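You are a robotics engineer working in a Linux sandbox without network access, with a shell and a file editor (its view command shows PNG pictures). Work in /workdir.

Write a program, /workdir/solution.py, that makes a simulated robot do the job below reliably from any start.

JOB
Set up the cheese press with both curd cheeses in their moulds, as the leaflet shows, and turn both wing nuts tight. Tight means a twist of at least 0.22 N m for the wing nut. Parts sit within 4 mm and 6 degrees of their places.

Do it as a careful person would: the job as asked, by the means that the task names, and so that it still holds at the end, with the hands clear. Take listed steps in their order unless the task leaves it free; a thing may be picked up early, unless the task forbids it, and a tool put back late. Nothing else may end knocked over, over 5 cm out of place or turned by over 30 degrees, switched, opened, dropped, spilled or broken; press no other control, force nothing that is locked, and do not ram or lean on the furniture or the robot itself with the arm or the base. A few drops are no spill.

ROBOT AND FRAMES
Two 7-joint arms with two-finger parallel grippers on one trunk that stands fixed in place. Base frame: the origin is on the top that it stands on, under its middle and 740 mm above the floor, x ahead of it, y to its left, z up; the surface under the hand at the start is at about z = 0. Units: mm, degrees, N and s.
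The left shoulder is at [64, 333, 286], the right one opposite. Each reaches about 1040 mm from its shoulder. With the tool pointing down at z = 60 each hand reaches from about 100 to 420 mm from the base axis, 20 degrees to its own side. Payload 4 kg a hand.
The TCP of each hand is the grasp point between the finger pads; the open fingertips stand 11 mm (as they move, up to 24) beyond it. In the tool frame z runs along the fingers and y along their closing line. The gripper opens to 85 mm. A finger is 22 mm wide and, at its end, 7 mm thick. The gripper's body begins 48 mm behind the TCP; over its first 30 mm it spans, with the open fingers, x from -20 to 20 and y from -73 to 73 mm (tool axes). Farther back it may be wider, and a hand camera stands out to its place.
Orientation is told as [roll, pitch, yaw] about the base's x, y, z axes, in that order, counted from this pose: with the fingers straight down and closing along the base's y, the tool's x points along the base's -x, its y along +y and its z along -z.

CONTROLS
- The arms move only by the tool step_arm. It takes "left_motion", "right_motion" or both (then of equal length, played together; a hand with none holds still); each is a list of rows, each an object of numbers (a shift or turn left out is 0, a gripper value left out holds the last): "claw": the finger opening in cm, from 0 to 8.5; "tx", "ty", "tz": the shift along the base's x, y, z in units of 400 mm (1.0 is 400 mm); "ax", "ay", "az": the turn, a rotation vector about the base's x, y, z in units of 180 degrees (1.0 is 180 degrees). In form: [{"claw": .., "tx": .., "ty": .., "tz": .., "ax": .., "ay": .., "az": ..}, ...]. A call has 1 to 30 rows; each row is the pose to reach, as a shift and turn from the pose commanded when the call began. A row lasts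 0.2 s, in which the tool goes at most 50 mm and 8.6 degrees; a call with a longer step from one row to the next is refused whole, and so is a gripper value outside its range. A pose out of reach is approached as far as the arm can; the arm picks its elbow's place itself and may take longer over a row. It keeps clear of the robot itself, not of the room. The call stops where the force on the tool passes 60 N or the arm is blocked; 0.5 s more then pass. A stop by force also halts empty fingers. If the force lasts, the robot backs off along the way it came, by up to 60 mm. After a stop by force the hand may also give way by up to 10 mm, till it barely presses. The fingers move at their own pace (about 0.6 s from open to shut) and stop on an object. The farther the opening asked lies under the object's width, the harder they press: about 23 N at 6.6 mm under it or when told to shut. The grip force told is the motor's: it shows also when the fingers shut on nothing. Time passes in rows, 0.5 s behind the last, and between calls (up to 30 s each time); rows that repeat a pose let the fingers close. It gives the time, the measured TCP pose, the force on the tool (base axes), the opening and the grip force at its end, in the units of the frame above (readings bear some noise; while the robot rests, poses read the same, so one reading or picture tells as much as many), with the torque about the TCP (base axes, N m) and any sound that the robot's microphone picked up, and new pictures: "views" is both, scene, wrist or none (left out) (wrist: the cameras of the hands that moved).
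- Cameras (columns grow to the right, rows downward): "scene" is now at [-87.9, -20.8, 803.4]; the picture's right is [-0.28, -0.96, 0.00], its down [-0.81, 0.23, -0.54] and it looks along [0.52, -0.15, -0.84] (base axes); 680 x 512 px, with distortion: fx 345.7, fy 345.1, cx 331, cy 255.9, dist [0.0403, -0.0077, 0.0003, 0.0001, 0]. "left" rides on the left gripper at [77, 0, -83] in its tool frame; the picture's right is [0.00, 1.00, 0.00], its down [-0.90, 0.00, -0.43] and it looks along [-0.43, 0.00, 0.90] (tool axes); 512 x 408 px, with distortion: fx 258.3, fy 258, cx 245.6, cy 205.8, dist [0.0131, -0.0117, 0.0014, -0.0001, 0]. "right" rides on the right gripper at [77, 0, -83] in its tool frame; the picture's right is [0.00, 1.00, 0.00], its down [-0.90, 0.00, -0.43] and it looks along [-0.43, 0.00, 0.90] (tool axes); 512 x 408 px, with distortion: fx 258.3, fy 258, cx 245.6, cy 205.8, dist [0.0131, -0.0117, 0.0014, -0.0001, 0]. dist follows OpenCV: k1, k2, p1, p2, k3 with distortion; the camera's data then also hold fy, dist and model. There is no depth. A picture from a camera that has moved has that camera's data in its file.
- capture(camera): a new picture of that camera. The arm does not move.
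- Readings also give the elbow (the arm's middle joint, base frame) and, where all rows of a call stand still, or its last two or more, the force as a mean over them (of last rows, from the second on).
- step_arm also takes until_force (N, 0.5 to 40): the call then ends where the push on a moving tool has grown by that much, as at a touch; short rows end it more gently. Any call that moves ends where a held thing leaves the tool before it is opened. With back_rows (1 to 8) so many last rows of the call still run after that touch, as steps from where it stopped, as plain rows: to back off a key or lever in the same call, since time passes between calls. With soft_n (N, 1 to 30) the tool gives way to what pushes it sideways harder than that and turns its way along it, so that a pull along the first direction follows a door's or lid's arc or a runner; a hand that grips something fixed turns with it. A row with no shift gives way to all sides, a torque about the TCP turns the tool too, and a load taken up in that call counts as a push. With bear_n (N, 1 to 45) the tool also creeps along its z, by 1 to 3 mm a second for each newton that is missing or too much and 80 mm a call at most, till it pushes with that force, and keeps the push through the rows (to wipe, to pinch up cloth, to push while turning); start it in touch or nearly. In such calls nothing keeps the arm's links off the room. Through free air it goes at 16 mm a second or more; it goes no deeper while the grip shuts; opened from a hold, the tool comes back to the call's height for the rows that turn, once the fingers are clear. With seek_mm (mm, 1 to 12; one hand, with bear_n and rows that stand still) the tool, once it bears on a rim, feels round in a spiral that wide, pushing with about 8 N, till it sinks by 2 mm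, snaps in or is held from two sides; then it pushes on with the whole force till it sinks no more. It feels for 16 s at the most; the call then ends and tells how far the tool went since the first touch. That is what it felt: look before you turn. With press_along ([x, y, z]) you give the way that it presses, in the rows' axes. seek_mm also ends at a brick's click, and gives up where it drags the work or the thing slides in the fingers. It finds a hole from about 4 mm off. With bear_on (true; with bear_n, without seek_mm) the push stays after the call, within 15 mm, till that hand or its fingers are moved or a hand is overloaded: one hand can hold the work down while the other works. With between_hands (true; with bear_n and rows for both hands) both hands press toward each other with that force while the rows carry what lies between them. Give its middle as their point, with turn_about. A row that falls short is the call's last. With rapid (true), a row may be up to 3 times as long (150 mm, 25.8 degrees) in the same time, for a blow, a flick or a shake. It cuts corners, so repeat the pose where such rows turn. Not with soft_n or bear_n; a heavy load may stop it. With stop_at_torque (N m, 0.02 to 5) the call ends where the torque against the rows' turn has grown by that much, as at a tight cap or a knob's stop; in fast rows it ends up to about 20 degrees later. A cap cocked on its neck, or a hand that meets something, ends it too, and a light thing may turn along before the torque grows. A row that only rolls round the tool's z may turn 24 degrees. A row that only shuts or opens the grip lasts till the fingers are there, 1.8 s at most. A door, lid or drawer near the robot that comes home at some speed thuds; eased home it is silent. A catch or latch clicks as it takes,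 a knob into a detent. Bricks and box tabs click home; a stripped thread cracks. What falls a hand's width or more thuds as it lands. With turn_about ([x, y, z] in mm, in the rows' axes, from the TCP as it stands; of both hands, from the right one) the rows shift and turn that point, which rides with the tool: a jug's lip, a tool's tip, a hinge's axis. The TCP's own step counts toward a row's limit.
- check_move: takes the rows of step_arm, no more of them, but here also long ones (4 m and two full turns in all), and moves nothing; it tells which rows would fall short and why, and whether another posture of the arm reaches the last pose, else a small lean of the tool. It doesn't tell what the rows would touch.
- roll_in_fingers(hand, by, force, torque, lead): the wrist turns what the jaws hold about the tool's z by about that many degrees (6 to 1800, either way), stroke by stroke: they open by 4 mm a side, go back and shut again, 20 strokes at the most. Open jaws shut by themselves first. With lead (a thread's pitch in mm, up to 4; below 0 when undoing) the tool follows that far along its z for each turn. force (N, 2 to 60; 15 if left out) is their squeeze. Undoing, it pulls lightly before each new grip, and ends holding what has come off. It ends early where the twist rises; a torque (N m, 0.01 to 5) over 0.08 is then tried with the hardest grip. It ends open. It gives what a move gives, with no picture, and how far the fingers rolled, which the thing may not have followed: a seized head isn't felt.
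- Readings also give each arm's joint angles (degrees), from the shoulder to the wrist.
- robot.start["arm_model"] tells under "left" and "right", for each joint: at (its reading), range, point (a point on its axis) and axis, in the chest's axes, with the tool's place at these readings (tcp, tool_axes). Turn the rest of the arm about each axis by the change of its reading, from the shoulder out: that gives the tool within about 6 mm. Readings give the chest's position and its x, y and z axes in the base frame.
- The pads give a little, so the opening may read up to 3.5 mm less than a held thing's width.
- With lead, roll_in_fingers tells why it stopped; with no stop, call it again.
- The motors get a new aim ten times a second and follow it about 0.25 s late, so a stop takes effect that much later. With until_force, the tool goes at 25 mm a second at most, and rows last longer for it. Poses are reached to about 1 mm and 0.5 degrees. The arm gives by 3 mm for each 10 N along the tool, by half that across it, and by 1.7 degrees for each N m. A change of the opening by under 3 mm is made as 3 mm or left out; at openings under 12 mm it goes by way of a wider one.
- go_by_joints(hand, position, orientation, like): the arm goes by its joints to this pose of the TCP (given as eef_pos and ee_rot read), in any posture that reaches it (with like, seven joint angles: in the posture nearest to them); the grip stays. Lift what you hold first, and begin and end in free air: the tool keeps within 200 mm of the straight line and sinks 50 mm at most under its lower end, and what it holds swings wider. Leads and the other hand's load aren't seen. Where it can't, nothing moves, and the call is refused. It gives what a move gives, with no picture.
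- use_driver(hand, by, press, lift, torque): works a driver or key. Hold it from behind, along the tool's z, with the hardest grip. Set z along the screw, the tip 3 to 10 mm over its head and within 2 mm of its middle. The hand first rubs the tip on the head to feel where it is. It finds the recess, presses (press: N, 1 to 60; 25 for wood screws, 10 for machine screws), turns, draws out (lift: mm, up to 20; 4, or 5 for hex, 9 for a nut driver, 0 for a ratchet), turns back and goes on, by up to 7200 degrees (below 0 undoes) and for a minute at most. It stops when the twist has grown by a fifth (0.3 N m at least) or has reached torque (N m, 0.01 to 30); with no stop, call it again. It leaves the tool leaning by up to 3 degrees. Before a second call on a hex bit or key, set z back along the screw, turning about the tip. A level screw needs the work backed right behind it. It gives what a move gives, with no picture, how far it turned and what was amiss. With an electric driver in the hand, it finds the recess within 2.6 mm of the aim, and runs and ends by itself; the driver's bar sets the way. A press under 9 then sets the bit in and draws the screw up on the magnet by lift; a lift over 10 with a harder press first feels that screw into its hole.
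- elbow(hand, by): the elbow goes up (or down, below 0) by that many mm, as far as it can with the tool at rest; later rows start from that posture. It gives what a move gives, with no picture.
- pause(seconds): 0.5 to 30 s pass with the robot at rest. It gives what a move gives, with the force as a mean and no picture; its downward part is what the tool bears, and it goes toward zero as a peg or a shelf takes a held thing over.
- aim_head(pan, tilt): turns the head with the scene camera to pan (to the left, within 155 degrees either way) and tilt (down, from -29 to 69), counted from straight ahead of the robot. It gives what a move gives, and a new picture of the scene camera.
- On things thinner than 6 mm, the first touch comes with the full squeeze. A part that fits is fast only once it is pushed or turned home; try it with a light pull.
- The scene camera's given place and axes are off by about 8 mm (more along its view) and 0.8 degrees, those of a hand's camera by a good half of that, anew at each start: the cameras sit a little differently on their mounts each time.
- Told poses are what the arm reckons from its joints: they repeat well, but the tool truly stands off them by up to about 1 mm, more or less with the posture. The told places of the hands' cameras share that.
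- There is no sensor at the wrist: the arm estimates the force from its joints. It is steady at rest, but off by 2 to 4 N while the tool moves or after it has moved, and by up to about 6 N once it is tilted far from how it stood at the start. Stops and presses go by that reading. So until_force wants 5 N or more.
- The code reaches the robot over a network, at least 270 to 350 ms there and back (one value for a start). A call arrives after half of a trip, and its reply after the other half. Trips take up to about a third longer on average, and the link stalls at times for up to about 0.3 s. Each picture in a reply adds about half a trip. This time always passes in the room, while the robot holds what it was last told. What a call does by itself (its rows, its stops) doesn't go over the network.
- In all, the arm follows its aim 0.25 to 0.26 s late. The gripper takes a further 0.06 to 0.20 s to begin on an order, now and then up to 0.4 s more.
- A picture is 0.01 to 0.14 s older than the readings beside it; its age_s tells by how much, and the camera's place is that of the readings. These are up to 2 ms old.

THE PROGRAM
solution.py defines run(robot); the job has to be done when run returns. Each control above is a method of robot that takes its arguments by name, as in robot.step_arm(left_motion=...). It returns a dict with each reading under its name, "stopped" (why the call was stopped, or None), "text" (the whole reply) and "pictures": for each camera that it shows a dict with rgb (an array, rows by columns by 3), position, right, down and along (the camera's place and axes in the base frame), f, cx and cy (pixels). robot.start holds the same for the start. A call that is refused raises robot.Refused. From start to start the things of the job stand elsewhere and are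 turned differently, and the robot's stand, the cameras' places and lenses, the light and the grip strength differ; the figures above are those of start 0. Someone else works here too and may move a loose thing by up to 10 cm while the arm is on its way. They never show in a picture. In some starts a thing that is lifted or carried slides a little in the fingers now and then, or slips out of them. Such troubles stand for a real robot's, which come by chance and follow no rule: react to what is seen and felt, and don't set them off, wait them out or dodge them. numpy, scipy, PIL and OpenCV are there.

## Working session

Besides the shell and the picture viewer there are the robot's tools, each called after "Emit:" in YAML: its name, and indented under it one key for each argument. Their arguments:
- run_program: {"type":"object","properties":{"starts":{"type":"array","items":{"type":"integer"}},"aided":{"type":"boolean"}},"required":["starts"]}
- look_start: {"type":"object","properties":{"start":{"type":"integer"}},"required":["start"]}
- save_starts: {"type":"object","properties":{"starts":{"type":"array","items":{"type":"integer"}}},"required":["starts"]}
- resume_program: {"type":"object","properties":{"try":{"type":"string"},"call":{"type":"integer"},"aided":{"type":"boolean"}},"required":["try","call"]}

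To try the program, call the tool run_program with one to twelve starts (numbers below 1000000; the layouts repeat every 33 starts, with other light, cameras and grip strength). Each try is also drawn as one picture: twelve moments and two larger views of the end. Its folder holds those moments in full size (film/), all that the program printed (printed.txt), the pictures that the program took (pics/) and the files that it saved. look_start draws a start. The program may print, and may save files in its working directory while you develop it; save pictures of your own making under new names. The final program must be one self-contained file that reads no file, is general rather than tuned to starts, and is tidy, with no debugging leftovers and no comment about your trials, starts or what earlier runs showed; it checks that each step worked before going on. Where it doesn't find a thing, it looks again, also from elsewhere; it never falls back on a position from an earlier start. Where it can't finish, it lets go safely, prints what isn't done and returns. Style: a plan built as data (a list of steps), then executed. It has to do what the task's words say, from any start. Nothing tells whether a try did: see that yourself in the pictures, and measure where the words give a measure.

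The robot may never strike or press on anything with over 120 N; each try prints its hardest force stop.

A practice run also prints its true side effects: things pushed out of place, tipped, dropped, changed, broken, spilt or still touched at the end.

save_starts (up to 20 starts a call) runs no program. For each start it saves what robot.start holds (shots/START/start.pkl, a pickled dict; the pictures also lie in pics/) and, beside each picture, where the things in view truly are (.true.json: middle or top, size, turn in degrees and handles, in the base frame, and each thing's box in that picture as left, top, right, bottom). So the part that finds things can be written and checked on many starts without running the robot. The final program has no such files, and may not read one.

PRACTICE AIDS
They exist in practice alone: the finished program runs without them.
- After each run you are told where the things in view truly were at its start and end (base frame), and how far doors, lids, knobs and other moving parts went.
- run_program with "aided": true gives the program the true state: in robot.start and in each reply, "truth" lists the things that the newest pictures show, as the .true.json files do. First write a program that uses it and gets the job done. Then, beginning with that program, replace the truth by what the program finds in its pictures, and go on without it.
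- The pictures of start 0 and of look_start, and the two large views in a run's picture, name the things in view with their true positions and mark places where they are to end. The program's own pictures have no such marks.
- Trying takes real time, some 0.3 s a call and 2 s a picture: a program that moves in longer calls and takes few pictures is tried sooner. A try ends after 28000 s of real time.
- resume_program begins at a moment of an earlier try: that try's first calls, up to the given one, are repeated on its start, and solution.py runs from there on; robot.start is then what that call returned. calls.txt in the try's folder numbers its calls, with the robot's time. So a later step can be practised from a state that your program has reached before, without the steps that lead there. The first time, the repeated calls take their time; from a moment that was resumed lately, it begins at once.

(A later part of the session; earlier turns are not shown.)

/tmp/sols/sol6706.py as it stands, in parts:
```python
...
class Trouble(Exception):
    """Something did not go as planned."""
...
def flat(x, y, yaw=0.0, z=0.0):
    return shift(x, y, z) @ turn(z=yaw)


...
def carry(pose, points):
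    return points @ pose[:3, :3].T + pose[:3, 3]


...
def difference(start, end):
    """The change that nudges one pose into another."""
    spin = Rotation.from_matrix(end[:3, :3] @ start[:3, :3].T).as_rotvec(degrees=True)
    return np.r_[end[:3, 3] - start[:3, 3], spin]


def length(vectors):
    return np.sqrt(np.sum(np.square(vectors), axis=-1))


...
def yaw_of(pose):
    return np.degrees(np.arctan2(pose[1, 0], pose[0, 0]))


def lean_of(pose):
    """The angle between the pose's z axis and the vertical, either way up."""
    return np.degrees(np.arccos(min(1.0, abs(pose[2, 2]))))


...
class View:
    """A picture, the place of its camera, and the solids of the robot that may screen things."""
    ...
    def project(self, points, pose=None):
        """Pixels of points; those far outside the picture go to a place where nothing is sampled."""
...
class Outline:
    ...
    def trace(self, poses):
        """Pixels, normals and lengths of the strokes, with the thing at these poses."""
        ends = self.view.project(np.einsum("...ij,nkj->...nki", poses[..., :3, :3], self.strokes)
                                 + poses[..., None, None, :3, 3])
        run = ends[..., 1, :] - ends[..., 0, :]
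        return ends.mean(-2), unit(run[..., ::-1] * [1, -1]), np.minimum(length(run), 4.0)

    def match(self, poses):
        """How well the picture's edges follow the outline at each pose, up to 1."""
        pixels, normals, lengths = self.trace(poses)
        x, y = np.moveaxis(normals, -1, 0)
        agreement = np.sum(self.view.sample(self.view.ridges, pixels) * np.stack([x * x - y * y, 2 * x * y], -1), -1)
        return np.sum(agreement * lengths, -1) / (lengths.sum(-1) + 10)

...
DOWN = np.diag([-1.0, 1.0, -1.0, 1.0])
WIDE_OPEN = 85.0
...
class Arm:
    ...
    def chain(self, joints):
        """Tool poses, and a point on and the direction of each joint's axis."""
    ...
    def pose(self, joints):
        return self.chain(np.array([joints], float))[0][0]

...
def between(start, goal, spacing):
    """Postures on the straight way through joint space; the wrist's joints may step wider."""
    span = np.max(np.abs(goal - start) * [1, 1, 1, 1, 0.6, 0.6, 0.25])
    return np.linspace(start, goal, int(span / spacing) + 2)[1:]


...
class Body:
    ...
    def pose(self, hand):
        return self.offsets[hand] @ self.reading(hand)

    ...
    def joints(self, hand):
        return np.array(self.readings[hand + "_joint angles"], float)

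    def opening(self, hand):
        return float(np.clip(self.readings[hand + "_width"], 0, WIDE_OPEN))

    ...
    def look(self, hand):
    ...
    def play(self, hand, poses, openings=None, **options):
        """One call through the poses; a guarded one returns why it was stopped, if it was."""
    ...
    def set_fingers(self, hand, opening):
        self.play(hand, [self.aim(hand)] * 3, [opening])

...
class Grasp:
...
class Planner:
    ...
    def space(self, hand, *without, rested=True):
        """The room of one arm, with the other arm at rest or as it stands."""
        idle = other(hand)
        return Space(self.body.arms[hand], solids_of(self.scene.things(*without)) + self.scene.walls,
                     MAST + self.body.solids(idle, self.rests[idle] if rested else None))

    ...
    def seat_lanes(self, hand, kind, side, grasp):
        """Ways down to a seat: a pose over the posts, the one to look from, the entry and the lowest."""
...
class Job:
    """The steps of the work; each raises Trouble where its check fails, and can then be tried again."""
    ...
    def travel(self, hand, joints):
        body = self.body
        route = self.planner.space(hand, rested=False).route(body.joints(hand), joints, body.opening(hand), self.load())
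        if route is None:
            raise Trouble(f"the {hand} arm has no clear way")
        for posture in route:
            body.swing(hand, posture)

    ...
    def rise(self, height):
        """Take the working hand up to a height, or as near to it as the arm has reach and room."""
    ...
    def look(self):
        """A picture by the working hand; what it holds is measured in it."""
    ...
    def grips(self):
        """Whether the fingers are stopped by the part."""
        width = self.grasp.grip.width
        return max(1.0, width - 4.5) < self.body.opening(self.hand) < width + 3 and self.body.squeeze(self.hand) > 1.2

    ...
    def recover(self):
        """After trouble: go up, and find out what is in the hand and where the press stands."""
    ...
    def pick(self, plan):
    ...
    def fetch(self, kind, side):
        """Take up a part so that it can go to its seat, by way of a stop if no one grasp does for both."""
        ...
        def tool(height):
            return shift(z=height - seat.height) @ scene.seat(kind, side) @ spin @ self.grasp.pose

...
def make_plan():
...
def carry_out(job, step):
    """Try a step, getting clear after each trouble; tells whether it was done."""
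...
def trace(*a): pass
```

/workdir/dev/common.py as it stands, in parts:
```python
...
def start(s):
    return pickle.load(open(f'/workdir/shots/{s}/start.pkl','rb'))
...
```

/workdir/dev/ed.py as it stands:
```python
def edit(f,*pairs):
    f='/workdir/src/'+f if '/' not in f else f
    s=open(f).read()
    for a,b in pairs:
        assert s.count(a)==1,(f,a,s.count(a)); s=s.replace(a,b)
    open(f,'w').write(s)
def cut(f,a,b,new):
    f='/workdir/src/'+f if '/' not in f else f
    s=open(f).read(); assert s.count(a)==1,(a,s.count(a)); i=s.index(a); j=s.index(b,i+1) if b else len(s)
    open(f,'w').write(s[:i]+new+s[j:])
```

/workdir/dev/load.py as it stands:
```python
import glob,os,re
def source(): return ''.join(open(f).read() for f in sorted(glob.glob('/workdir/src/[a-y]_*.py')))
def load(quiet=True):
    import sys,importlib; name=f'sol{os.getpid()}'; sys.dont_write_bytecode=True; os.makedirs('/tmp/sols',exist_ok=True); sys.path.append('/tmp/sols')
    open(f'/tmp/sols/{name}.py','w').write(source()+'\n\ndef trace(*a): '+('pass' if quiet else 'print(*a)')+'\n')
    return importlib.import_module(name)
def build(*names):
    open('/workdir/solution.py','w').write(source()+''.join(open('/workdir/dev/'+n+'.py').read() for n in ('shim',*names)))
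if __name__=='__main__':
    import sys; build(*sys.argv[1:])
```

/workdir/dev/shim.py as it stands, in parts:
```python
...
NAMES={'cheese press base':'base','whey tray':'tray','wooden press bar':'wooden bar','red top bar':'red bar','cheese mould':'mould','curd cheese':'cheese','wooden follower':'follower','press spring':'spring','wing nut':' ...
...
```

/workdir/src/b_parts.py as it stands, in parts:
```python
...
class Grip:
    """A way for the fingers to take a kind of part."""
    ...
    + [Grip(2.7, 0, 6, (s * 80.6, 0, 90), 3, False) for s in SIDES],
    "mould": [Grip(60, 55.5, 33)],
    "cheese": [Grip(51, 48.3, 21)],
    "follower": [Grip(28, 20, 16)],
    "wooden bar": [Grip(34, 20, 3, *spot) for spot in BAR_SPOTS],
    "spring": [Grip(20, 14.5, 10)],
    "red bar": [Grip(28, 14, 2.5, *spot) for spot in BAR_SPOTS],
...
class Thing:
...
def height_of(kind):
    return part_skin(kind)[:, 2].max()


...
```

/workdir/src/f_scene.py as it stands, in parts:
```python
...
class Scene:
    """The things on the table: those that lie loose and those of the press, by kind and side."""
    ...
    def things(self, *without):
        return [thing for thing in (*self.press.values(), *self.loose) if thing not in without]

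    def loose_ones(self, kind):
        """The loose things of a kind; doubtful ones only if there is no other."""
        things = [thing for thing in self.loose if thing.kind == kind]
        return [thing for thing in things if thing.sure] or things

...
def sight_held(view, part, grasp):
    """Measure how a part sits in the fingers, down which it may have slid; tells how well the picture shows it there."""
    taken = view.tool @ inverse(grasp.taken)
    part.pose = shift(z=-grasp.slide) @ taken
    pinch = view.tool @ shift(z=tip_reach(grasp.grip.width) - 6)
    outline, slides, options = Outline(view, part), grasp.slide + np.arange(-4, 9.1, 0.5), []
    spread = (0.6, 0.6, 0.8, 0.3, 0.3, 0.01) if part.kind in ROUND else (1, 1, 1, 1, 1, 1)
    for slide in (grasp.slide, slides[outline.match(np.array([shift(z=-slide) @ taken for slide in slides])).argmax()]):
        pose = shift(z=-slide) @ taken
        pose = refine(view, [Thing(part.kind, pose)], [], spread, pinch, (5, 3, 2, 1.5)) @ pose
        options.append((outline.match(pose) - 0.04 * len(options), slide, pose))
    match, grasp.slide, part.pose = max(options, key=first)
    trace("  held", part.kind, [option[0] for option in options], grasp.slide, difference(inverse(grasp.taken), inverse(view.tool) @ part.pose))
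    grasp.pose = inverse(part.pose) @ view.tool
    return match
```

```bash
cd /workdir/dev; python3 - <<'E'
from ed import *
edit('f_scene.py',('np.arange(-4, 9.1, 0.5)','np.arange(0, 10.1, 0.5)'),('outline.match(pose) - 0.04 * len(options)','outline.match(pose) - 0.07 * len(options)'))
edit('b_parts.py',('[Grip(60, 55.5, 33)]','[Grip(60, 55.5, 25)]'),('[Grip(51, 48.3, 21)]','[Grip(51, 48.3, 15)]'),('[Grip(28, 20, 16)]','[Grip(28, 20, 13.5)]'),('[Grip(20, 14.5, 10)]','[Grip(20, 14.5, 5)]'))
E
cat > drops.py <<'E'


STAGE={}
def fling(job,kind,side,rng,lo=0.0):
    """carry toward the press and open the fingers on the way"""
    body,hand=job.body,job.hand
    lanes=job.planner.seat_lanes(hand,kind,side,job.grasp)
    route=job.planner.space(hand,rested=False).route(body.joints(hand),lanes[0].joints,body.opening(hand),job.load())
    J=np.vstack([between(a,b,0.5) for a,b in zip([body.joints(hand),*route],route)]); P=body.arms[hand].chain(J)[0]
    cut=int(rng.uniform(lo,1)*len(P)); rows=[body.aim(hand)]; at=None
    for i,p in enumerate(P):
        d=difference(rows[-1],p)
        if length(d[:3])>30 or length(d[3:])>6.5 or i==len(P)-1:
            rows.append(p)
            if at is None and i>=cut: at=len(rows)-2
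    rows=rows[1:at+5]; rows+=[rows[-1]]*2
    while len(rows)>28:
        n=min(len(rows)-26,28); body.play(hand,rows[:n]); rows=rows[n:]; at-=n
    w=job.grasp.grip
    body.play(hand,rows,[w.asked if i<max(at,0) else w.width+8 for i in range(len(rows))])
    trace('DROP',kind,rows[min(max(at,0)+2,len(rows)-1)][:3,3],lean_of(rows[max(at,0)]))
    return rows[min(max(at,0)+2,len(rows)-1)][:3,3]
def over(job,point,height,yaws):
    ways=[[flat(*point[:2],y,h)@DOWN] for h in (height,height+40,height+80,height+130) for y in yaws]
    lanes=job.planner.lanes(job.hand,ways,WIDE_OPEN,least=18)
    if not lanes: return None
    lane=min(lanes,key=lambda l:l.cost+(l.tools[0][2,3]-height)/15)
    job.travel(job.hand,lane.joints); return job.body.look(job.hand)
def _run(robot):
    job,plan=Job(robot),make_plan(); rng=np.random.default_rng(int(abs(robot.start['left_eef_pos'][0])*10))
    stage=int(rng.choice([0,1,1,3,3,5,7,8]))
    for step in plan[:5+stage]:
        if not carry_out(job,step): return
    scene=job.scene; todo=[s.arguments for s in plan[5+stage:18]]
    for kind,side in todo:
        try:
            for _ in range(3):
                try:
                    if not job.held: job.fetch(kind if 1 else kind,side)
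                except Trouble as t: trace('TROUBLE',t); job.recover()
            if not job.held: continue
            before=[np.r_[t.pose[:2,3]] for t in scene.things() if t.kind==kind]
            where=fling(job,kind,side,rng); part,job.held=job.held,None
            job.body.set_fingers(job.hand,WIDE_OPEN); job.rise(230)
            over(job,where,230,range(0,360,30))
            T=[t for t in job.body.readings.get('truth') or [] if NAMES[t['name']]==kind and all(length(b-t['centre'][:2])>8 for b in before)]
            if not T: trace('FELL out of sight'); continue
            t=min(T,key=lambda t:length(np.array(t['centre'][:2])-where[:2])); c=np.array(t['centre'])
            trace('FELL',kind,c,'tilt',t['tilt'],'yaw',t['yaw'],'away',length(c[:2]-where[:2]),'from',where[2])
            dummy=Thing(kind,flat(*c[:2],t['yaw'],c[2]-height_of(kind)/2)); scene.walls=scene.walls+dummy.solids
            aim=c+np.r_[rng.normal(0,8,2),0]; v=over(job,aim,c[2]+100,range(0,360,30))
            if v is not None:
                y=yaw_of(v.tool@DOWN); over(job,aim,c[2]+100,[y+a for a in (90,120,150,-90,-120,-150)])
            scene.refuted.append(dummy); job.rise(230)
        except (Trouble,robot.Refused,TypeError,IndexError) as t:
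            trace('TROUBLE',t); job.recover()
            if job.held: return
_host=Scene.host
def host(self,kind,side):
    try: return _host(self,kind,side)
    except KeyError: return self.base
Scene.host=host
Scene.missing=lambda self,held=None,f=Scene.missing: f(self,held) if not self.walls[1:] else []
Job.seek=lambda self,kind,f=Job.seek: f(self,kind) if not self.scene.walls[1:] or self.scene.loose_ones(kind) else (_ for _ in ()).throw(Trouble('none'))
E
python3 load.py drops; python3 - <<'E'
import numpy as np,sys
sys.path.insert(0,'/workdir/dev'); from common import *
for s in range(33): print(s,int(np.random.default_rng(int(abs(start(s)['left_eef_pos'][0])*10)).choice([0,1,1,3,3,5,7,8])),end=' | ')
E
```

```text
0 3 | 1 3 | 2 3 | 3 1 | 4 0 | 5 8 | 6 8 | 7 1 | 8 1 | 9 0 | 10 1 | 11 5 | 12 7 | 13 0 | 14 1 | 15 1 | 16 1 | 17 3 | 18 3 | 19 0 | 20 1 | 21 3 | 22 8 | 23 1 | 24 1 | 25 8 | 26 7 | 27 1 | 28 0 | 29 3 | 30 1 | 31 8 | 32 7 | 
```

Emit:
run_program:
  starts: [9,10,17,12,22]
  aided: true

```text
start 9: the program ran to its end; ended at 670 s after 250 calls; force stops 0; side effects: gal curd1 on the floor; picture: runs/016_start9/film.png
truly, at the start (base frame, mm): cheese press base middle [234.0, -110.0, 80.0], turned -42.0 degrees; whey tray middle [257.0, 97.0, 9.0], turned 177.0 degrees; wooden press bar middle [379.0, -451.0, 8.0], turned -91.0 degrees; red top bar middle [600.0, -426.0, 6.0], turned -112.0 degrees; cheese mould middle [467.0, 38.0, 24.0], turned 65.0 degrees; wooden follower middle [174.0, 380.0, 14.0], turned 8.0 degrees; press spring middle [148.0, -309.0, 12.0], turned 132.0 degrees; cheese mould middle [479.0, 240.0, 24.0], turned -112.0 degrees; curd cheese middle [474.0, -302.0, 17.0], turned 61.0 degrees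; wooden follower middle [261.0, 254.0, 14.0], turned 48.0 degrees; press spring middle [164.0, -375.0, 12.0], turned -158.0 degrees; wing nut middle [529.0, 319.0, 9.0], turned -73.0 degrees; wing nut middle [486.0, -66.0, 9.0], turned -158.0 degrees; curd board middle [300.0, -365.0, 5.0], turned -90.0 degrees; cheese press leaflet middle [638.0, -69.0, 133.0], turned -91.0 degrees
truly, at the end (base frame, mm):

start 10: the program ran to its end; ended at 637 s after 241 calls; force stops 0; side effects: none; picture: runs/016_start10/film.png
truly, at the start (base frame, mm): cheese press base middle [293.0, -167.0, 80.0], turned -86.0 degrees; whey tray middle [255.0, 110.0, 9.0], turned -90.0 degrees; wooden press bar middle [332.0, -446.0, 8.0], turned -92.0 degrees; red top bar middle [407.0, -301.0, 6.0], turned 91.0 degrees; cheese mould middle [441.0, -105.0, 24.0], turned -69.0 degrees; curd cheese middle [148.0, -171.0, 17.0], turned -22.0 degrees; wooden follower middle [471.0, 332.0, 14.0], turned -74.0 degrees; cheese mould middle [432.0, 180.0, 24.0], turned -4.0 degrees; curd cheese middle [423.0, -671.0, 17.0], turned -129.0 degrees; wooden follower middle [144.0, 241.0, 14.0], turned 152.0 degrees; press spring middle [413.0, -475.0, 12.0], turned -57.0 degrees; wing nut middle [412.0, 41.0, 9.0], turned 6.0 degrees; wing nut middle [125.0, 77.0, 9.0], turned 137.0 degrees; cheese press leaflet middle [595.0, -125.0, 133.0], turned -89.0 degrees; curd board middle [250.0, -415.0, 5.0], turned -90.0 degrees
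truly, at the end (base frame, mm): cheese press base middle [293.0, -167.0, 80.0], turned -86.0 degrees; whey tray middle [293.0, -166.0, 33.0], turned 93.0 degrees; wooden press bar middle [351.0, -256.0, 44.0], turned -12.0 degrees; red top bar middle [400.0, -295.0, 6.0], turned 84.0 degrees; cheese mould middle [286.0, -185.0, 57.0], turned -68.0 degrees; curd cheese middle [172.0, -197.0, 17.0], turned 62.0 degrees; wooden follower middle [471.0, 332.0, 14.0], turned -74.0 degrees; press spring middle [215.0, -530.0, 12.0], turned 10.0 degrees; cheese mould middle [463.0, 241.0, 24.0], turned -3.0 degrees; curd cheese middle [465.0, -354.0, 17.0], turned -123.0 degrees; wooden follower middle [144.0, 241.0, 14.0], turned 152.0 degrees; press spring middle [413.0, -475.0, 12.0], turned -57.0 degrees; wing nut middle [267.0, -47.0, 33.0], turned -15.0 degrees; wing nut middle [269.0, -4.0, 9.0], turned 25.0 degrees; cheese press leaflet middle [595.0, -125.0, 133.0], turned -89.0 degrees; curd board middle [250.0, -415.0, 5.0], turned -90.0 degrees

start 17: the program ran to its end; ended at 1261 s after 372 calls; force stops 0; side effects: none; picture: runs/016_start17/film.png
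truly, at the start (base frame, mm): cheese press base middle [399.0, -144.0, 80.0], turned -90.0 degrees; whey tray middle [374.0, 103.0, 9.0], turned -4.0 degrees; wooden press bar middle [548.0, -482.0, 8.0], turned -77.0 degrees; red top bar middle [519.0, -216.0, 6.0], turned -84.0 degrees; cheese mould middle [349.0, 331.0, 24.0], turned -4.0 degrees; curd cheese middle [253.0, -573.0, 17.0], turned -101.0 degrees; wooden follower middle [534.0, 169.0, 14.0], turned -100.0 degrees; press spring middle [388.0, -632.0, 12.0], turned 82.0 degrees; cheese mould middle [559.0, 276.0, 24.0], turned -38.0 degrees; curd cheese middle [286.0, -378.0, 27.0], turned 173.0 degrees; wooden follower middle [354.0, 231.0, 14.0], turned 68.0 degrees; press spring middle [207.0, -154.0, 12.0], turned 8.0 degrees; wing nut middle [193.0, 203.0, 9.0], turned -172.0 degrees; wing nut middle [495.0, 23.0, 9.0], turned -9.0 degrees; cheese press leaflet middle [664.0, -95.0, 133.0], turned -92.0 degrees; curd board middle [269.0, -432.0, 5.0], turned -83.0 degrees
truly, at the end (base frame, mm): cheese press base middle [399.0, -144.0, 80.0], turned -90.0 degrees; whey tray middle [400.0, -144.0, 33.0], turned -90.0 degrees; wooden press bar middle [548.0, -482.0, 8.0], turned -77.0 degrees; red top bar middle [519.0, -216.0, 6.0], turned -84.0 degrees; cheese mould middle [413.0, 206.0, 30.0], turned 33.0 degrees; curd cheese middle [253.0, -573.0, 17.0], turned -101.0 degrees; wooden follower middle [534.0, 169.0, 14.0], turned -100.0 degrees; press spring middle [388.0, -632.0, 12.0], turned 82.0 degrees; cheese mould middle [401.0, -184.0, 52.0], turned -72.0 degrees; curd cheese middle [286.0, -378.0, 27.0], turned 173.0 degrees; wooden follower middle [354.0, 231.0, 14.0], turned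 68.0 degrees; press spring middle [207.0, -154.0, 12.0], turned 8.0 degrees; wing nut middle [193.0, 203.0, 9.0], turned -172.0 degrees; wing nut middle [495.0, 23.0, 9.0], turned -9.0 degrees; curd board middle [269.0, -432.0, 5.0], turned -83.0 degrees; cheese press leaflet middle [664.0, -95.0, 133.0], turned -92.0 degrees
set the tray in its place: the right arm was stopped: stopped in row 6 (right hand): the held thing left the tool; the commanded pose is now the measured one
set the second mould in its place: the left arm was stopped: stopped (left hand): the held thing left the tool; the commanded pose is now the measured one
set the second mould in its place: no mould is to be found
set the second mould in its place: no mould is to be found
set the second mould in its place: no mould is to be found
set the second mould in its place: no mould is to be found
set the second mould in its place: no mould is to be found
set the second mould in its place: no mould is to be found
set the second mould in its place: no mould is to be found
set the second mould in its place: no mould is to be found
set the second mould in its place: no mould is to be found

start 12: the program ran to its end; ended at 802 s after 313 calls; force stops 0; side effects: none; picture: runs/016_start12/film.png
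truly, at the start (base frame, mm): cheese press base middle [342.0, -89.0, 80.0], turned -172.0 degrees; whey tray middle [430.0, 165.0, 9.0], turned -92.0 degrees; wooden press bar middle [484.0, -401.0, 8.0], turned -92.0 degrees; red top bar middle [555.0, -403.0, 6.0], turned 89.0 degrees; cheese mould middle [580.0, -76.0, 24.0], turned -139.0 degrees; curd cheese middle [705.0, -388.0, 17.0], turned 66.0 degrees; wooden follower middle [693.0, 281.0, 14.0], turned -133.0 degrees; press spring middle [271.0, -311.0, 12.0], turned -30.0 degrees; cheese mould middle [535.0, 180.0, 24.0], turned 104.0 degrees; curd cheese middle [491.0, -627.0, 17.0], turned 149.0 degrees; wooden follower middle [670.0, 179.0, 14.0], turned 15.0 degrees; press spring middle [236.0, -427.0, 12.0], turned 176.0 degrees; wing nut middle [339.0, 390.0, 9.0], turned 118.0 degrees; wing nut middle [347.0, 190.0, 9.0], turned -84.0 degrees; curd board middle [400.0, -365.0, 5.0], turned -90.0 degrees; cheese press leaflet middle [750.0, -87.0, 133.0], turned -92.0 degrees
truly, at the end (base frame, mm): cheese press base middle [342.0, -89.0, 80.0], turned -172.0 degrees; whey tray middle [342.0, -89.0, 33.0], turned -172.0 degrees; wooden press bar middle [474.0, -270.0, 8.0], turned -68.0 degrees; red top bar middle [561.0, -399.0, 6.0], turned 85.0 degrees; cheese mould middle [381.0, -84.0, 52.0], turned -132.0 degrees; wooden follower middle [382.0, -85.0, 80.0], turned -159.0 degrees; press spring middle [270.0, -307.0, 12.0], turned -11.0 degrees; cheese mould middle [301.0, -95.0, 52.0], turned 52.0 degrees; wooden follower middle [302.0, -94.0, 80.0], turned -38.0 degrees; press spring middle [376.0, -199.0, 10.0], turned 103.0 degrees; wing nut middle [237.0, -141.0, 33.0], turned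 146.0 degrees; wing nut middle [377.0, 161.0, 9.0], turned -88.0 degrees; curd board middle [400.0, -365.0, 5.0], turned -90.0 degrees
set the first cheese in its place: the right arm was stopped: stopped in row 7 (right hand): the held thing left the tool; the commanded pose is now the measured one

start 22: the program ran to its end; ended at 706 s after 301 calls; force stops 0; side effects: none; picture: runs/016_start22/film.png
truly, at the start (base frame, mm): cheese press base middle [384.0, -167.0, 80.0], turned -90.0 degrees; whey tray middle [173.0, 22.0, 9.0], turned 63.0 degrees; wooden press bar middle [438.0, -474.0, 8.0], turned -94.0 degrees; red top bar middle [613.0, -434.0, 6.0], turned 136.0 degrees; cheese mould middle [511.0, -125.0, 24.0], turned 77.0 degrees; wooden follower middle [477.0, 32.0, 14.0], turned 73.0 degrees; cheese mould middle [512.0, 242.0, 24.0], turned -132.0 degrees; curd cheese middle [262.0, -191.0, 17.0], turned -143.0 degrees; wooden follower middle [415.0, 173.0, 14.0], turned -157.0 degrees; press spring middle [266.0, -450.0, 12.0], turned 132.0 degrees; wing nut middle [176.0, 310.0, 9.0], turned -55.0 degrees; wing nut middle [377.0, 28.0, 9.0], turned -106.0 degrees; curd board middle [350.0, -415.0, 5.0], turned -90.0 degrees; cheese press leaflet middle [690.0, -95.0, 133.0], turned -94.0 degrees
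truly, at the end (base frame, mm): cheese press base middle [384.0, -167.0, 80.0], turned -90.0 degrees; whey tray middle [386.0, -166.0, 33.0], turned 90.0 degrees; wooden press bar middle [384.0, -167.0, 102.0], turned -90.0 degrees; red top bar middle [566.0, -378.0, 6.0], turned 154.0 degrees; cheese mould middle [386.0, -206.0, 52.0], turned 107.0 degrees; wooden follower middle [387.0, -126.0, 80.0], turned 42.0 degrees; press spring middle [478.0, -474.0, 12.0], turned 1.0 degrees; cheese mould middle [385.0, -125.0, 52.0], turned 154.0 degrees; curd cheese middle [384.0, -125.0, 49.0], turned -117.0 degrees; wooden follower middle [386.0, -206.0, 80.0], turned 130.0 degrees; press spring middle [421.0, -383.0, 10.0], turned -88.0 degrees; wing nut middle [424.0, -213.0, 51.0], turned -75.0 degrees; wing nut middle [365.0, 19.0, 9.0], turned -84.0 degrees; curd board middle [350.0, -415.0, 5.0], turned -90.0 degrees; cheese press leaflet middle [690.0, -95.0, 133.0], turned -94.0 degrees
set the second follower in its place: the right arm was stopped: stopped (right hand): the held thing left the tool; the commanded pose is now the measured one
```

```bash
cd /workdir/runs; for s in 9 10 12 22; do echo == $s; grep 'DROP\|FELL\|TROUBLE\|Error' 016_start$s/trace.txt | cut -c1-150; done
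```

```text
== 9
241 DROP tray [261.47 -77.73 203.26] 0.63
246 FELL tray [ 238. -106.   38.] tilt 7 yaw 138.00 away 36.75 from 203.26
279 DROP mould [361.51  14.84 180.13] 0.40
284 FELL mould [324.  33.  30.] tilt 90 yaw 89.00 away 41.68 from 180.13
323 DROP mould [ 277.13 -127.29  212.9 ] 0.02
328 FELL mould [324.  33.  30.] tilt 90 yaw 89.00 away 167.00 from 212.90
368 DROP cheese [233.55 -85.93 203.29] 0.20
373 FELL cheese [-2410.   712.  -714.] tilt 90 yaw 10.00 away 2761.35 from 203.29
404 DROP cheese [ 257.55 -252.28  214.03] 30.83
411 FELL cheese [ 132. -276.   17.] tilt 180 yaw -138.00 away 127.77 from 214.03
444 DROP follower [203.31 -82.39 210.4 ] 0.05
449 FELL follower [305.  -2.  14.] tilt 0 yaw 153.00 away 129.63 from 210.40
483 DROP follower [245.42 -40.   190.53] 18.75
491 FELL follower [305.  -2.  14.] tilt 0 yaw 153.00 away 70.66 from 190.53
520 DROP wooden bar [ 408.25 -358.32  158.18] 0.22
525 FELL wooden bar [ 394. -403.    8.] tilt 0 yaw -82.00 away 46.90 from 158.18
537 TROUBLE no hand can take the spring to the press
543 TROUBLE none
547 TROUBLE none
551 TROUBLE none
555 TROUBLE none
558 TROUBLE none
580 DROP red bar [ 518.13 -424.54  165.59] 0.14
585 FELL red bar [ 599. -426.    6.] tilt 0 yaw -111.00 away 80.89 from 165.59
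624 DROP wing nut [179.77 -33.28 199.57] 0.17
630 FELL wing nut [171. -27.  33.] tilt 90 yaw -75.00 away 10.79 from 199.57
664 DROP wing nut [ 391.99 -129.59  161.01] 0.21
670 FELL out of sight
== 10
281 DROP mould [ 296.44 -206.21  216.77] 0.12
286 FELL mould [ 293. -209.   56.] tilt 8 yaw -63.00 away 4.43 from 216.77
306 TROUBLE the mould is not where it was
313 TROUBLE none
317 TROUBLE none
339 DROP cheese [ 260.87 -141.46  188.28] 0.04
344 FELL cheese [ 172. -197.   17.] tilt 0 yaw 62.00 away 104.79 from 188.28
386 DROP cheese [ 303.9  -212.14  208.6 ] 12.84
392 FELL cheese [ 172. -197.   17.] tilt 0 yaw 62.00 away 132.76 from 208.60
404 TROUBLE none
408 TROUBLE none
412 TROUBLE none
416 TROUBLE none
421 TROUBLE none
425 TROUBLE none
452 DROP wooden bar [ 338.18 -157.73  228.67] 0.22
459 FELL wooden bar [ 383. -262.   38.] tilt 145 yaw -11.00 away 113.50 from 228.67
475 TROUBLE none
479 TROUBLE none
483 TROUBLE none
487 TROUBLE none
492 TROUBLE none
496 TROUBLE none
518 DROP red bar [ 384.14 -278.41  155.92] 0.38
524 FELL red bar [ 400. -295.    6.] tilt 0 yaw 84.00 away 22.95 from 155.92
562 DROP wing nut [279.16 -43.51 199.66] 0.20
568 FELL wing nut [267. -47.  33.] tilt 0 yaw -15.00 away 12.65 from 199.66
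614 DROP wing nut [307.14 -98.97 208.37] 29.94
620 FELL wing nut [267. -47.  33.] tilt 0 yaw -15.00 away 65.66 from 208.37
== 12
366 TROUBLE set the first cheese in its place the right arm was stopped: stopped in row 7 (right hand): the held thing left the tool; the commanded po
565 DROP wooden bar [ 420.79 -228.26  246.13] 0.28
570 FELL wooden bar [ 494. -256.   16.] tilt 5 yaw -51.00 away 78.29 from 246.13
611 DROP spring [ 336.07 -254.35  141.84] 0.14
617 FELL spring [ 270. -307.   12.] tilt 0 yaw -11.00 away 84.48 from 141.84
647 DROP spring [ 276.8  -149.85  198.05] 13.37
653 FELL spring [ 376. -199.   10.] tilt 90 yaw 103.00 away 110.71 from 198.05
691 DROP red bar [ 548.62 -314.15  160.34] 0.12
697 FELL red bar [ 561. -399.    6.] tilt 0 yaw 85.00 away 85.75 from 160.34
731 DROP wing nut [398.75 125.87 160.76] 0.23
736 FELL wing nut [377. 161.   9.] tilt 0 yaw -88.00 away 41.32 from 160.76
780 DROP wing nut [ 249.68 -124.46  199.89] 0.27
786 FELL wing nut [ 237. -141.   33.] tilt 0 yaw 146.00 away 20.84 from 199.89
== 22
417 TROUBLE set the second follower in its place the right arm was stopped: stopped (right hand): the held thing left the tool; the commanded pose is 
525 DROP spring [ 489.   -419.64  152.78] 0.24
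531 FELL spring [ 478. -474.   12.] tilt 0 yaw 1.00 away 55.46 from 152.78
562 DROP spring [ 377.11 -294.54  203.62] 14.74
568 FELL spring [ 421. -383.   10.] tilt 90 yaw -88.00 away 98.75 from 203.62
597 DROP red bar [ 541.03 -353.84  202.48] 0.42
602 FELL red bar [ 566. -378.    6.] tilt 0 yaw 154.00 away 34.74 from 202.48
636 DROP wing nut [413.96 -34.14 170.82] 0.04
641 FELL wing nut [365.  19.   9.] tilt 90 yaw -84.00 away 72.26 from 170.82
687 DROP wing nut [ 412.48 -273.84  201.14] 28.57
694 FELL wing nut [ 424. -213.   51.] tilt 13 yaw -75.00 away 61.92 from 201.14
```

```bash
cd /workdir/runs; for s in 17 12 22; do echo == $s; grep -v 'candidate\|picture\|  sight\|  press\|look at' 016_start$s/trace.txt | cut -c1-150 | grep -B6 -A1 'left the' | head -24; done
```

```text
== 17
111 STEP measure the leaflet call 19
133 STEP look for the parts call 21
187 STEP set the tray in its place call 35
187 FETCH tray 0 right 2.36 [373.5  102.44  -0.07] 0.00 (0, -42.6, 0) False
205   lower None -0.49 [-1.1 -0.1  2.7]
206   closed 2.90 20.50
208 TROUBLE set the tray in its place the right arm was stopped: stopped in row 6 (right hand): the held thing left the tool; the commanded pose is no
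261 FETCH tray 0 right 2.13 [375.91 103.49  -0.04] 0.00 (0, -42.6, 0) False
--
349 FETCH mould 1 left 2.49 [347.81 330.48   0.02] 0.00 (0, 0, 0) False
361   lower None 0.41 [0.  0.2 1.8]
363   closed 58.90 18.70
365   truly held [ 0.35 -0.23 19.58] 0
365   held mould [0.68 0.61] 0.00 [ 0.12  0.47 -0.13  0.13 -0.04 -0.  ]
369 TEXT 113 heard: thud
369 TROUBLE set the second mould in its place the left arm was stopped: stopped (left hand): the held thing left the tool; the commanded pose is now t
454 TROUBLE set the second mould in its place no mould is to be found
== 12
333   lower None -0.32 [ 0.3 -0.9  4.7]
339   seated mould 0.73 0.11 [-0.04  0.12 -0.3  -0.04 -0.15 -0.  ]
341 STEP set the first cheese in its place call 103
341 FETCH cheese -1 right 3.65 [ 490.97 -628.1     0.  ] 0.00 (0, 0, 0) False
362   lower None -0.16 [ 1.  -0.2  1.1]
363   closed 50.80 5.50
366 TROUBLE set the first cheese in its place the right arm was stopped: stopped in row 7 (right hand): the held thing left the tool; the commanded po
371 FETCH cheese -1 right 3.16 [ 705.9  -390.15   -0.03] 0.00 (0, 0, 0) False
== 22
400 FETCH follower 1 right 3.25 [415.71 173.54   0.03] 0.00 (0, 0, 0) False
410   lower None -0.55 [-0.7 -1.5  1.8]
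412   closed 27.80 26.00
414   truly held [ 1.7   0.27 23.04] 0
414   held follower [0.62 0.55] 0.00 [-0.23  0.27 -0.19  0.02  0.05 -0.  ]
417 TEXT 164 heard: thud
417 TROUBLE set the second follower in its place the right arm was stopped: stopped (right hand): the held thing left the tool; the commanded pose is 
425 FETCH follower 1 right 3.32 [457.08   5.63   0.01] 0.00 (0, 0, 0) False
```

```bash
cd /workdir/dev; cat > c25.py <<'E'
# collect the drop cases: the pictures after each DROP line
from common import *; import glob,re,sys
D=[]
for run in sorted(os.path.basename(f) for f in glob.glob('../runs/016_*')+glob.glob('../runs/017_*')):
    s=int(run.split('start')[1]); st=pickle.load(open(f'/workdir/runs/{run}/start.pkl','rb')); f=open(f'/workdir/runs/{run}/log.pkl','rb'); L=[]
    while f.peek(1): L.append(pickle.load(f))
    cur=None
    for line in open(f'../runs/{run}/trace.txt'):
        m=re.match(r'\d+ DROP (.*?) \[(.*?)\]',line)
        if m: cur=dict(run=run,s=s,start=st,kind=m.group(1),at=np.array(m.group(2).split(),float),L=[],fell=None); D.append(cur)
        if 'FETCH' in line or 'TROUBLE' in line or 'look at' in line: cur=None
        if cur is None: continue
        m=re.match(r'\d+ FELL .*? \[(.*?)\] tilt (\d+)',line)
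        if m: cur['fell']=np.array(m.group(1).split(),float); cur['tilt']=int(m.group(2))
        m=re.match(r'\d+ picture (\d+)',line)
        if m: cur['L'].append(L[int(m.group(1))])
pickle.dump(D,open('/tmp/drops.pkl','wb'))
for i,d in enumerate(D): print(i,d['run'],d['kind'],d['fell'],d.get('tilt'),len(d['L']),end=' | ')
E
python3 c25.py; cat > c26.py <<'E'
from common import *; from load import load; import sys
S=load(); D=pickle.load(open('/tmp/drops.pkl','rb')); ims=[]
for i in eval(sys.argv[1]):
    d=D[i]
    for l in d['L'][:3]:
        l=dict(l); l['pic']=dict(l['pic'],rgb=cv2.imdecode(l['pic']['rgb'],1)); v=S.View(l['pic'],l['mounts'][l['hand']])
        p=v.project(d['fell']); r=int(258*70/S.length(d['fell']-v.eye)); im=cv2.getRectSubPix(l['pic']['rgb'],(2*r,2*r),tuple(p))
        ims.append(cv2.resize(im,(260,260),interpolation=cv2.INTER_CUBIC)); cv2.putText(ims[-1],f"{i} {d['kind']} {d['tilt']}",(3,14),0,.5,(255,0,0))
ims+=[ims[0]*0]*(-len(ims)%6)
cv2.imwrite('../v/c26.png',np.vstack([np.hstack(ims[i:i+6]) for i in range(0,len(ims),6)])[...,::-1])
E
python3 c26.py "[1,9,11,14,20,25,27,28]"
```

```text
0 016_start10 mould [ 293. -209.   56.] 8 3 | 1 016_start10 cheese [ 172. -197.   17.] 0 3 | 2 016_start10 cheese [ 172. -197.   17.] 0 3 | 3 016_start10 wooden bar [ 383. -262.   38.] 145 3 | 4 016_start10 red bar [ 400. -295.    6.] 0 3 | 5 016_start10 wing nut [267. -47.  33.] 0 3 | 6 016_start10 wing nut [267. -47.  33.] 0 3 | 7 016_start12 wooden bar [ 494. -256.   16.] 5 3 | 8 016_start12 spring [ 270. -307.   12.] 0 3 | 9 016_start12 spring [ 376. -199.   10.] 90 3 | 10 016_start12 red bar [ 561. -399.    6.] 0 3 | 11 016_start12 wing nut [377. 161.   9.] 0 3 | 12 016_start12 wing nut [ 237. -141.   33.] 0 3 | 13 016_start22 spring [ 478. -474.   12.]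 0 3 | 14 016_start22 spring [ 421. -383.   10.] 90 3 | 15 016_start22 red bar [ 566. -378.    6.] 0 3 | 16 016_start22 wing nut [365.  19.   9.] 90 3 | 17 016_start22 wing nut [ 424. -213.   51.] 13 3 | 18 016_start9 tray [ 238. -106.   38.] 7 3 | 19 016_start9 mould [324.  33.  30.] 90 3 | 20 016_start9 mould [324.  33.  30.] 90 3 | 21 016_start9 cheese [-2410.   712.  -714.] 90 1 | 22 016_start9 cheese [ 132. -276.   17.] 180 1 | 23 016_start9 follower [305.  -2.  14.] 0 3 | 24 016_start9 follower [305.  -2.  14.] 0 3 | 25 016_start9 wooden bar [ 394. -403.    8.] 0 3 | 26 016_start9 red bar [ 599. -426.    6.] 0 3 | 27 016_start9 wing nut [171. -27.  33.] 90 3 | 28 016_start9 wing nut None None 1 | Traceback (most recent call last):
  File "/workdir/dev/c26.py", line 7, in <module>
    p=v.project(d['fell']); r=int(258*70/S.length(d['fell']-v.eye)); im=cv2.getRectSubPix(l['pic']['rgb'],(2*r,2*r),tuple(p))
  File "/tmp/sols/sol7035.py", line 446, in project
    local = carry(inverse(self.pose) if pose is None else pose, points)
  File "/tmp/sols/sol7035.py", line 50, in carry
    return points @ pose[:3, :3].T + pose[:3, 3]
           ~~~~~~~^~~~~~~~~~~~~~~~
ValueError: matmul: Input operand 0 does not have enough dimensions (has 0, gufunc core with signature (n?,k),(k,m?)->(n?,m?) requires 1)
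```

View /workdir/v/c26.png

```text
The path /workdir/v/c26.png does not exist. Please provide a valid path.
```

```bash
cd /workdir/dev; python3 c26.py "[0,3,9,14,16,17,19,27]"
```

```text
(no output)
```

View /workdir/v/c26.png

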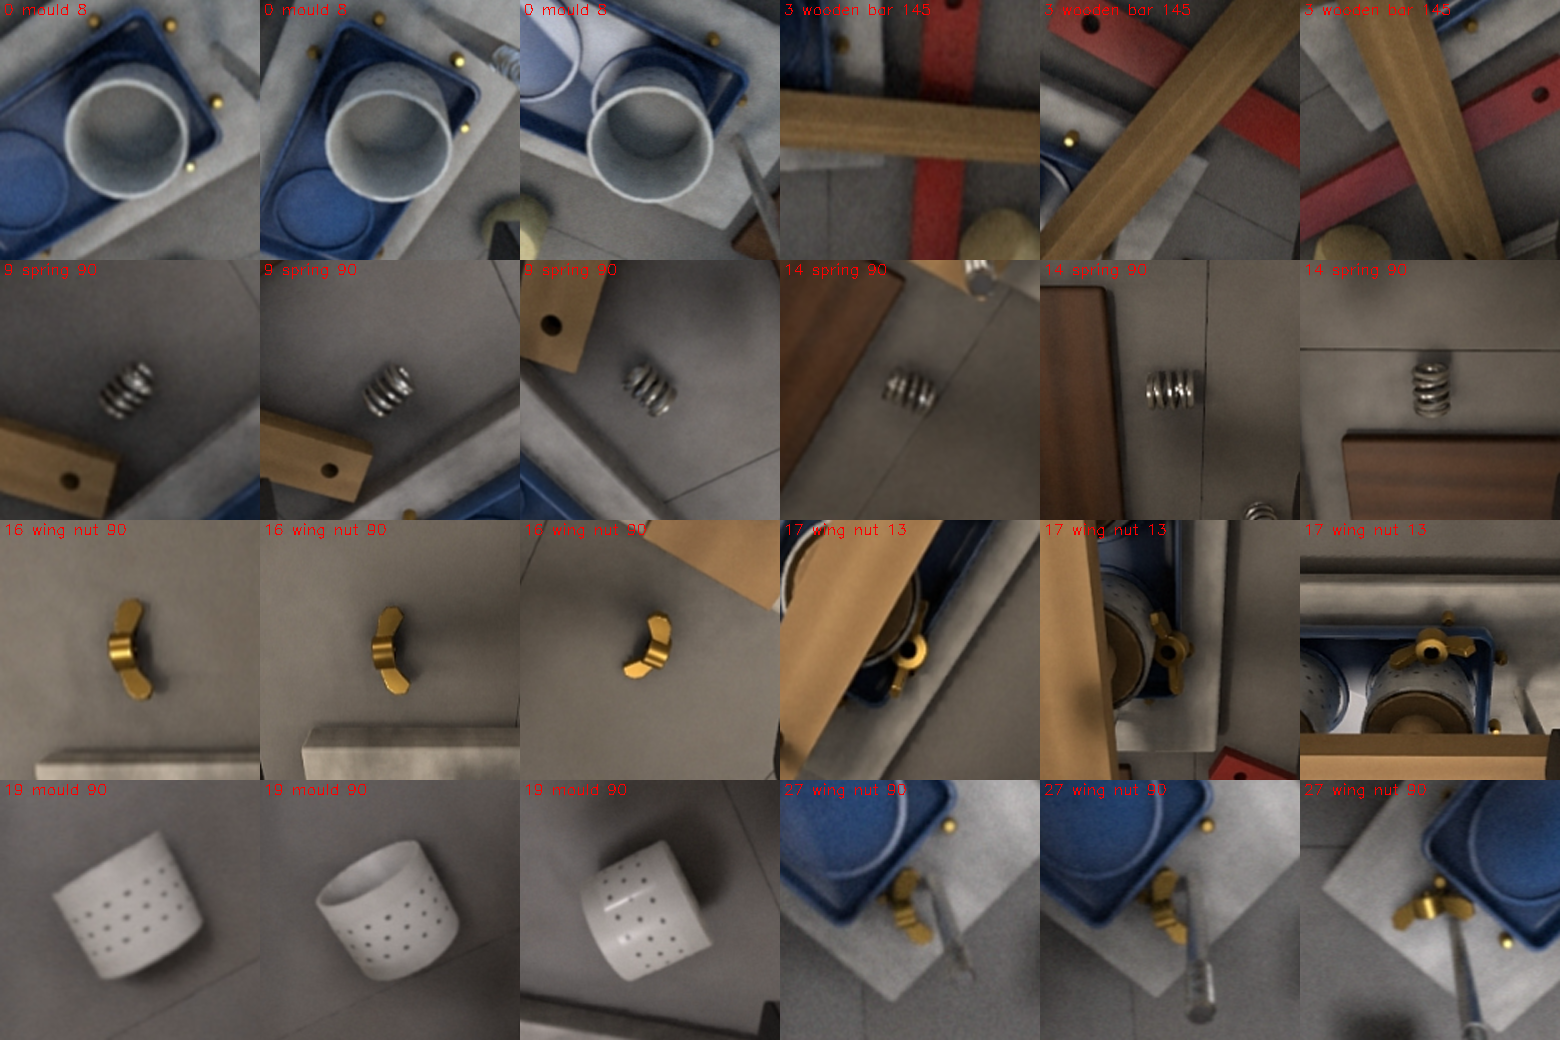

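```bash
cd /workdir/dev
cat > c27.py <<'E'
from common import *; from load import load; import sys
S=load(); D=pickle.load(open('/tmp/drops.pkl','rb')); ims=[]
for i,k,z,yaw in ((16,1,11,-84),(16,2,11,-84),(14,1,17,-88),(14,2,17,-88)):
    d=D[i]; l=dict(d['L'][k]); l['pic']=dict(l['pic'],rgb=cv2.imdecode(l['pic']['rgb'],1)); v=S.View(l['pic'],l['mounts'][l['hand']])
    xs,ys=np.meshgrid(np.arange(-30,30,1/13),np.arange(16,-16,-1/13)); P=S.carry(S.flat(*d['fell'][:2],yaw,z),np.stack([xs,ys,0*xs],-1))
    im=cv2.remap(l['pic']['rgb'],v.project(P).astype(np.float32),None,cv2.INTER_CUBIC); im=(255*(im/im.max())**.7).astype(np.uint8)
    for x in range(-25,26,5):
        for y in range(-15,16,5): cv2.circle(im,((x+30)*13,(16-y)*13),3 if x==y==0 else 1,(0,255,255),-1)
    ims.append(im)
cv2.imwrite('../v/c27.png',np.vstack([np.hstack(ims[:2]),np.hstack(ims[2:])])[...,::-1])
E
python3 c27.py
```

```text
(no output)
```

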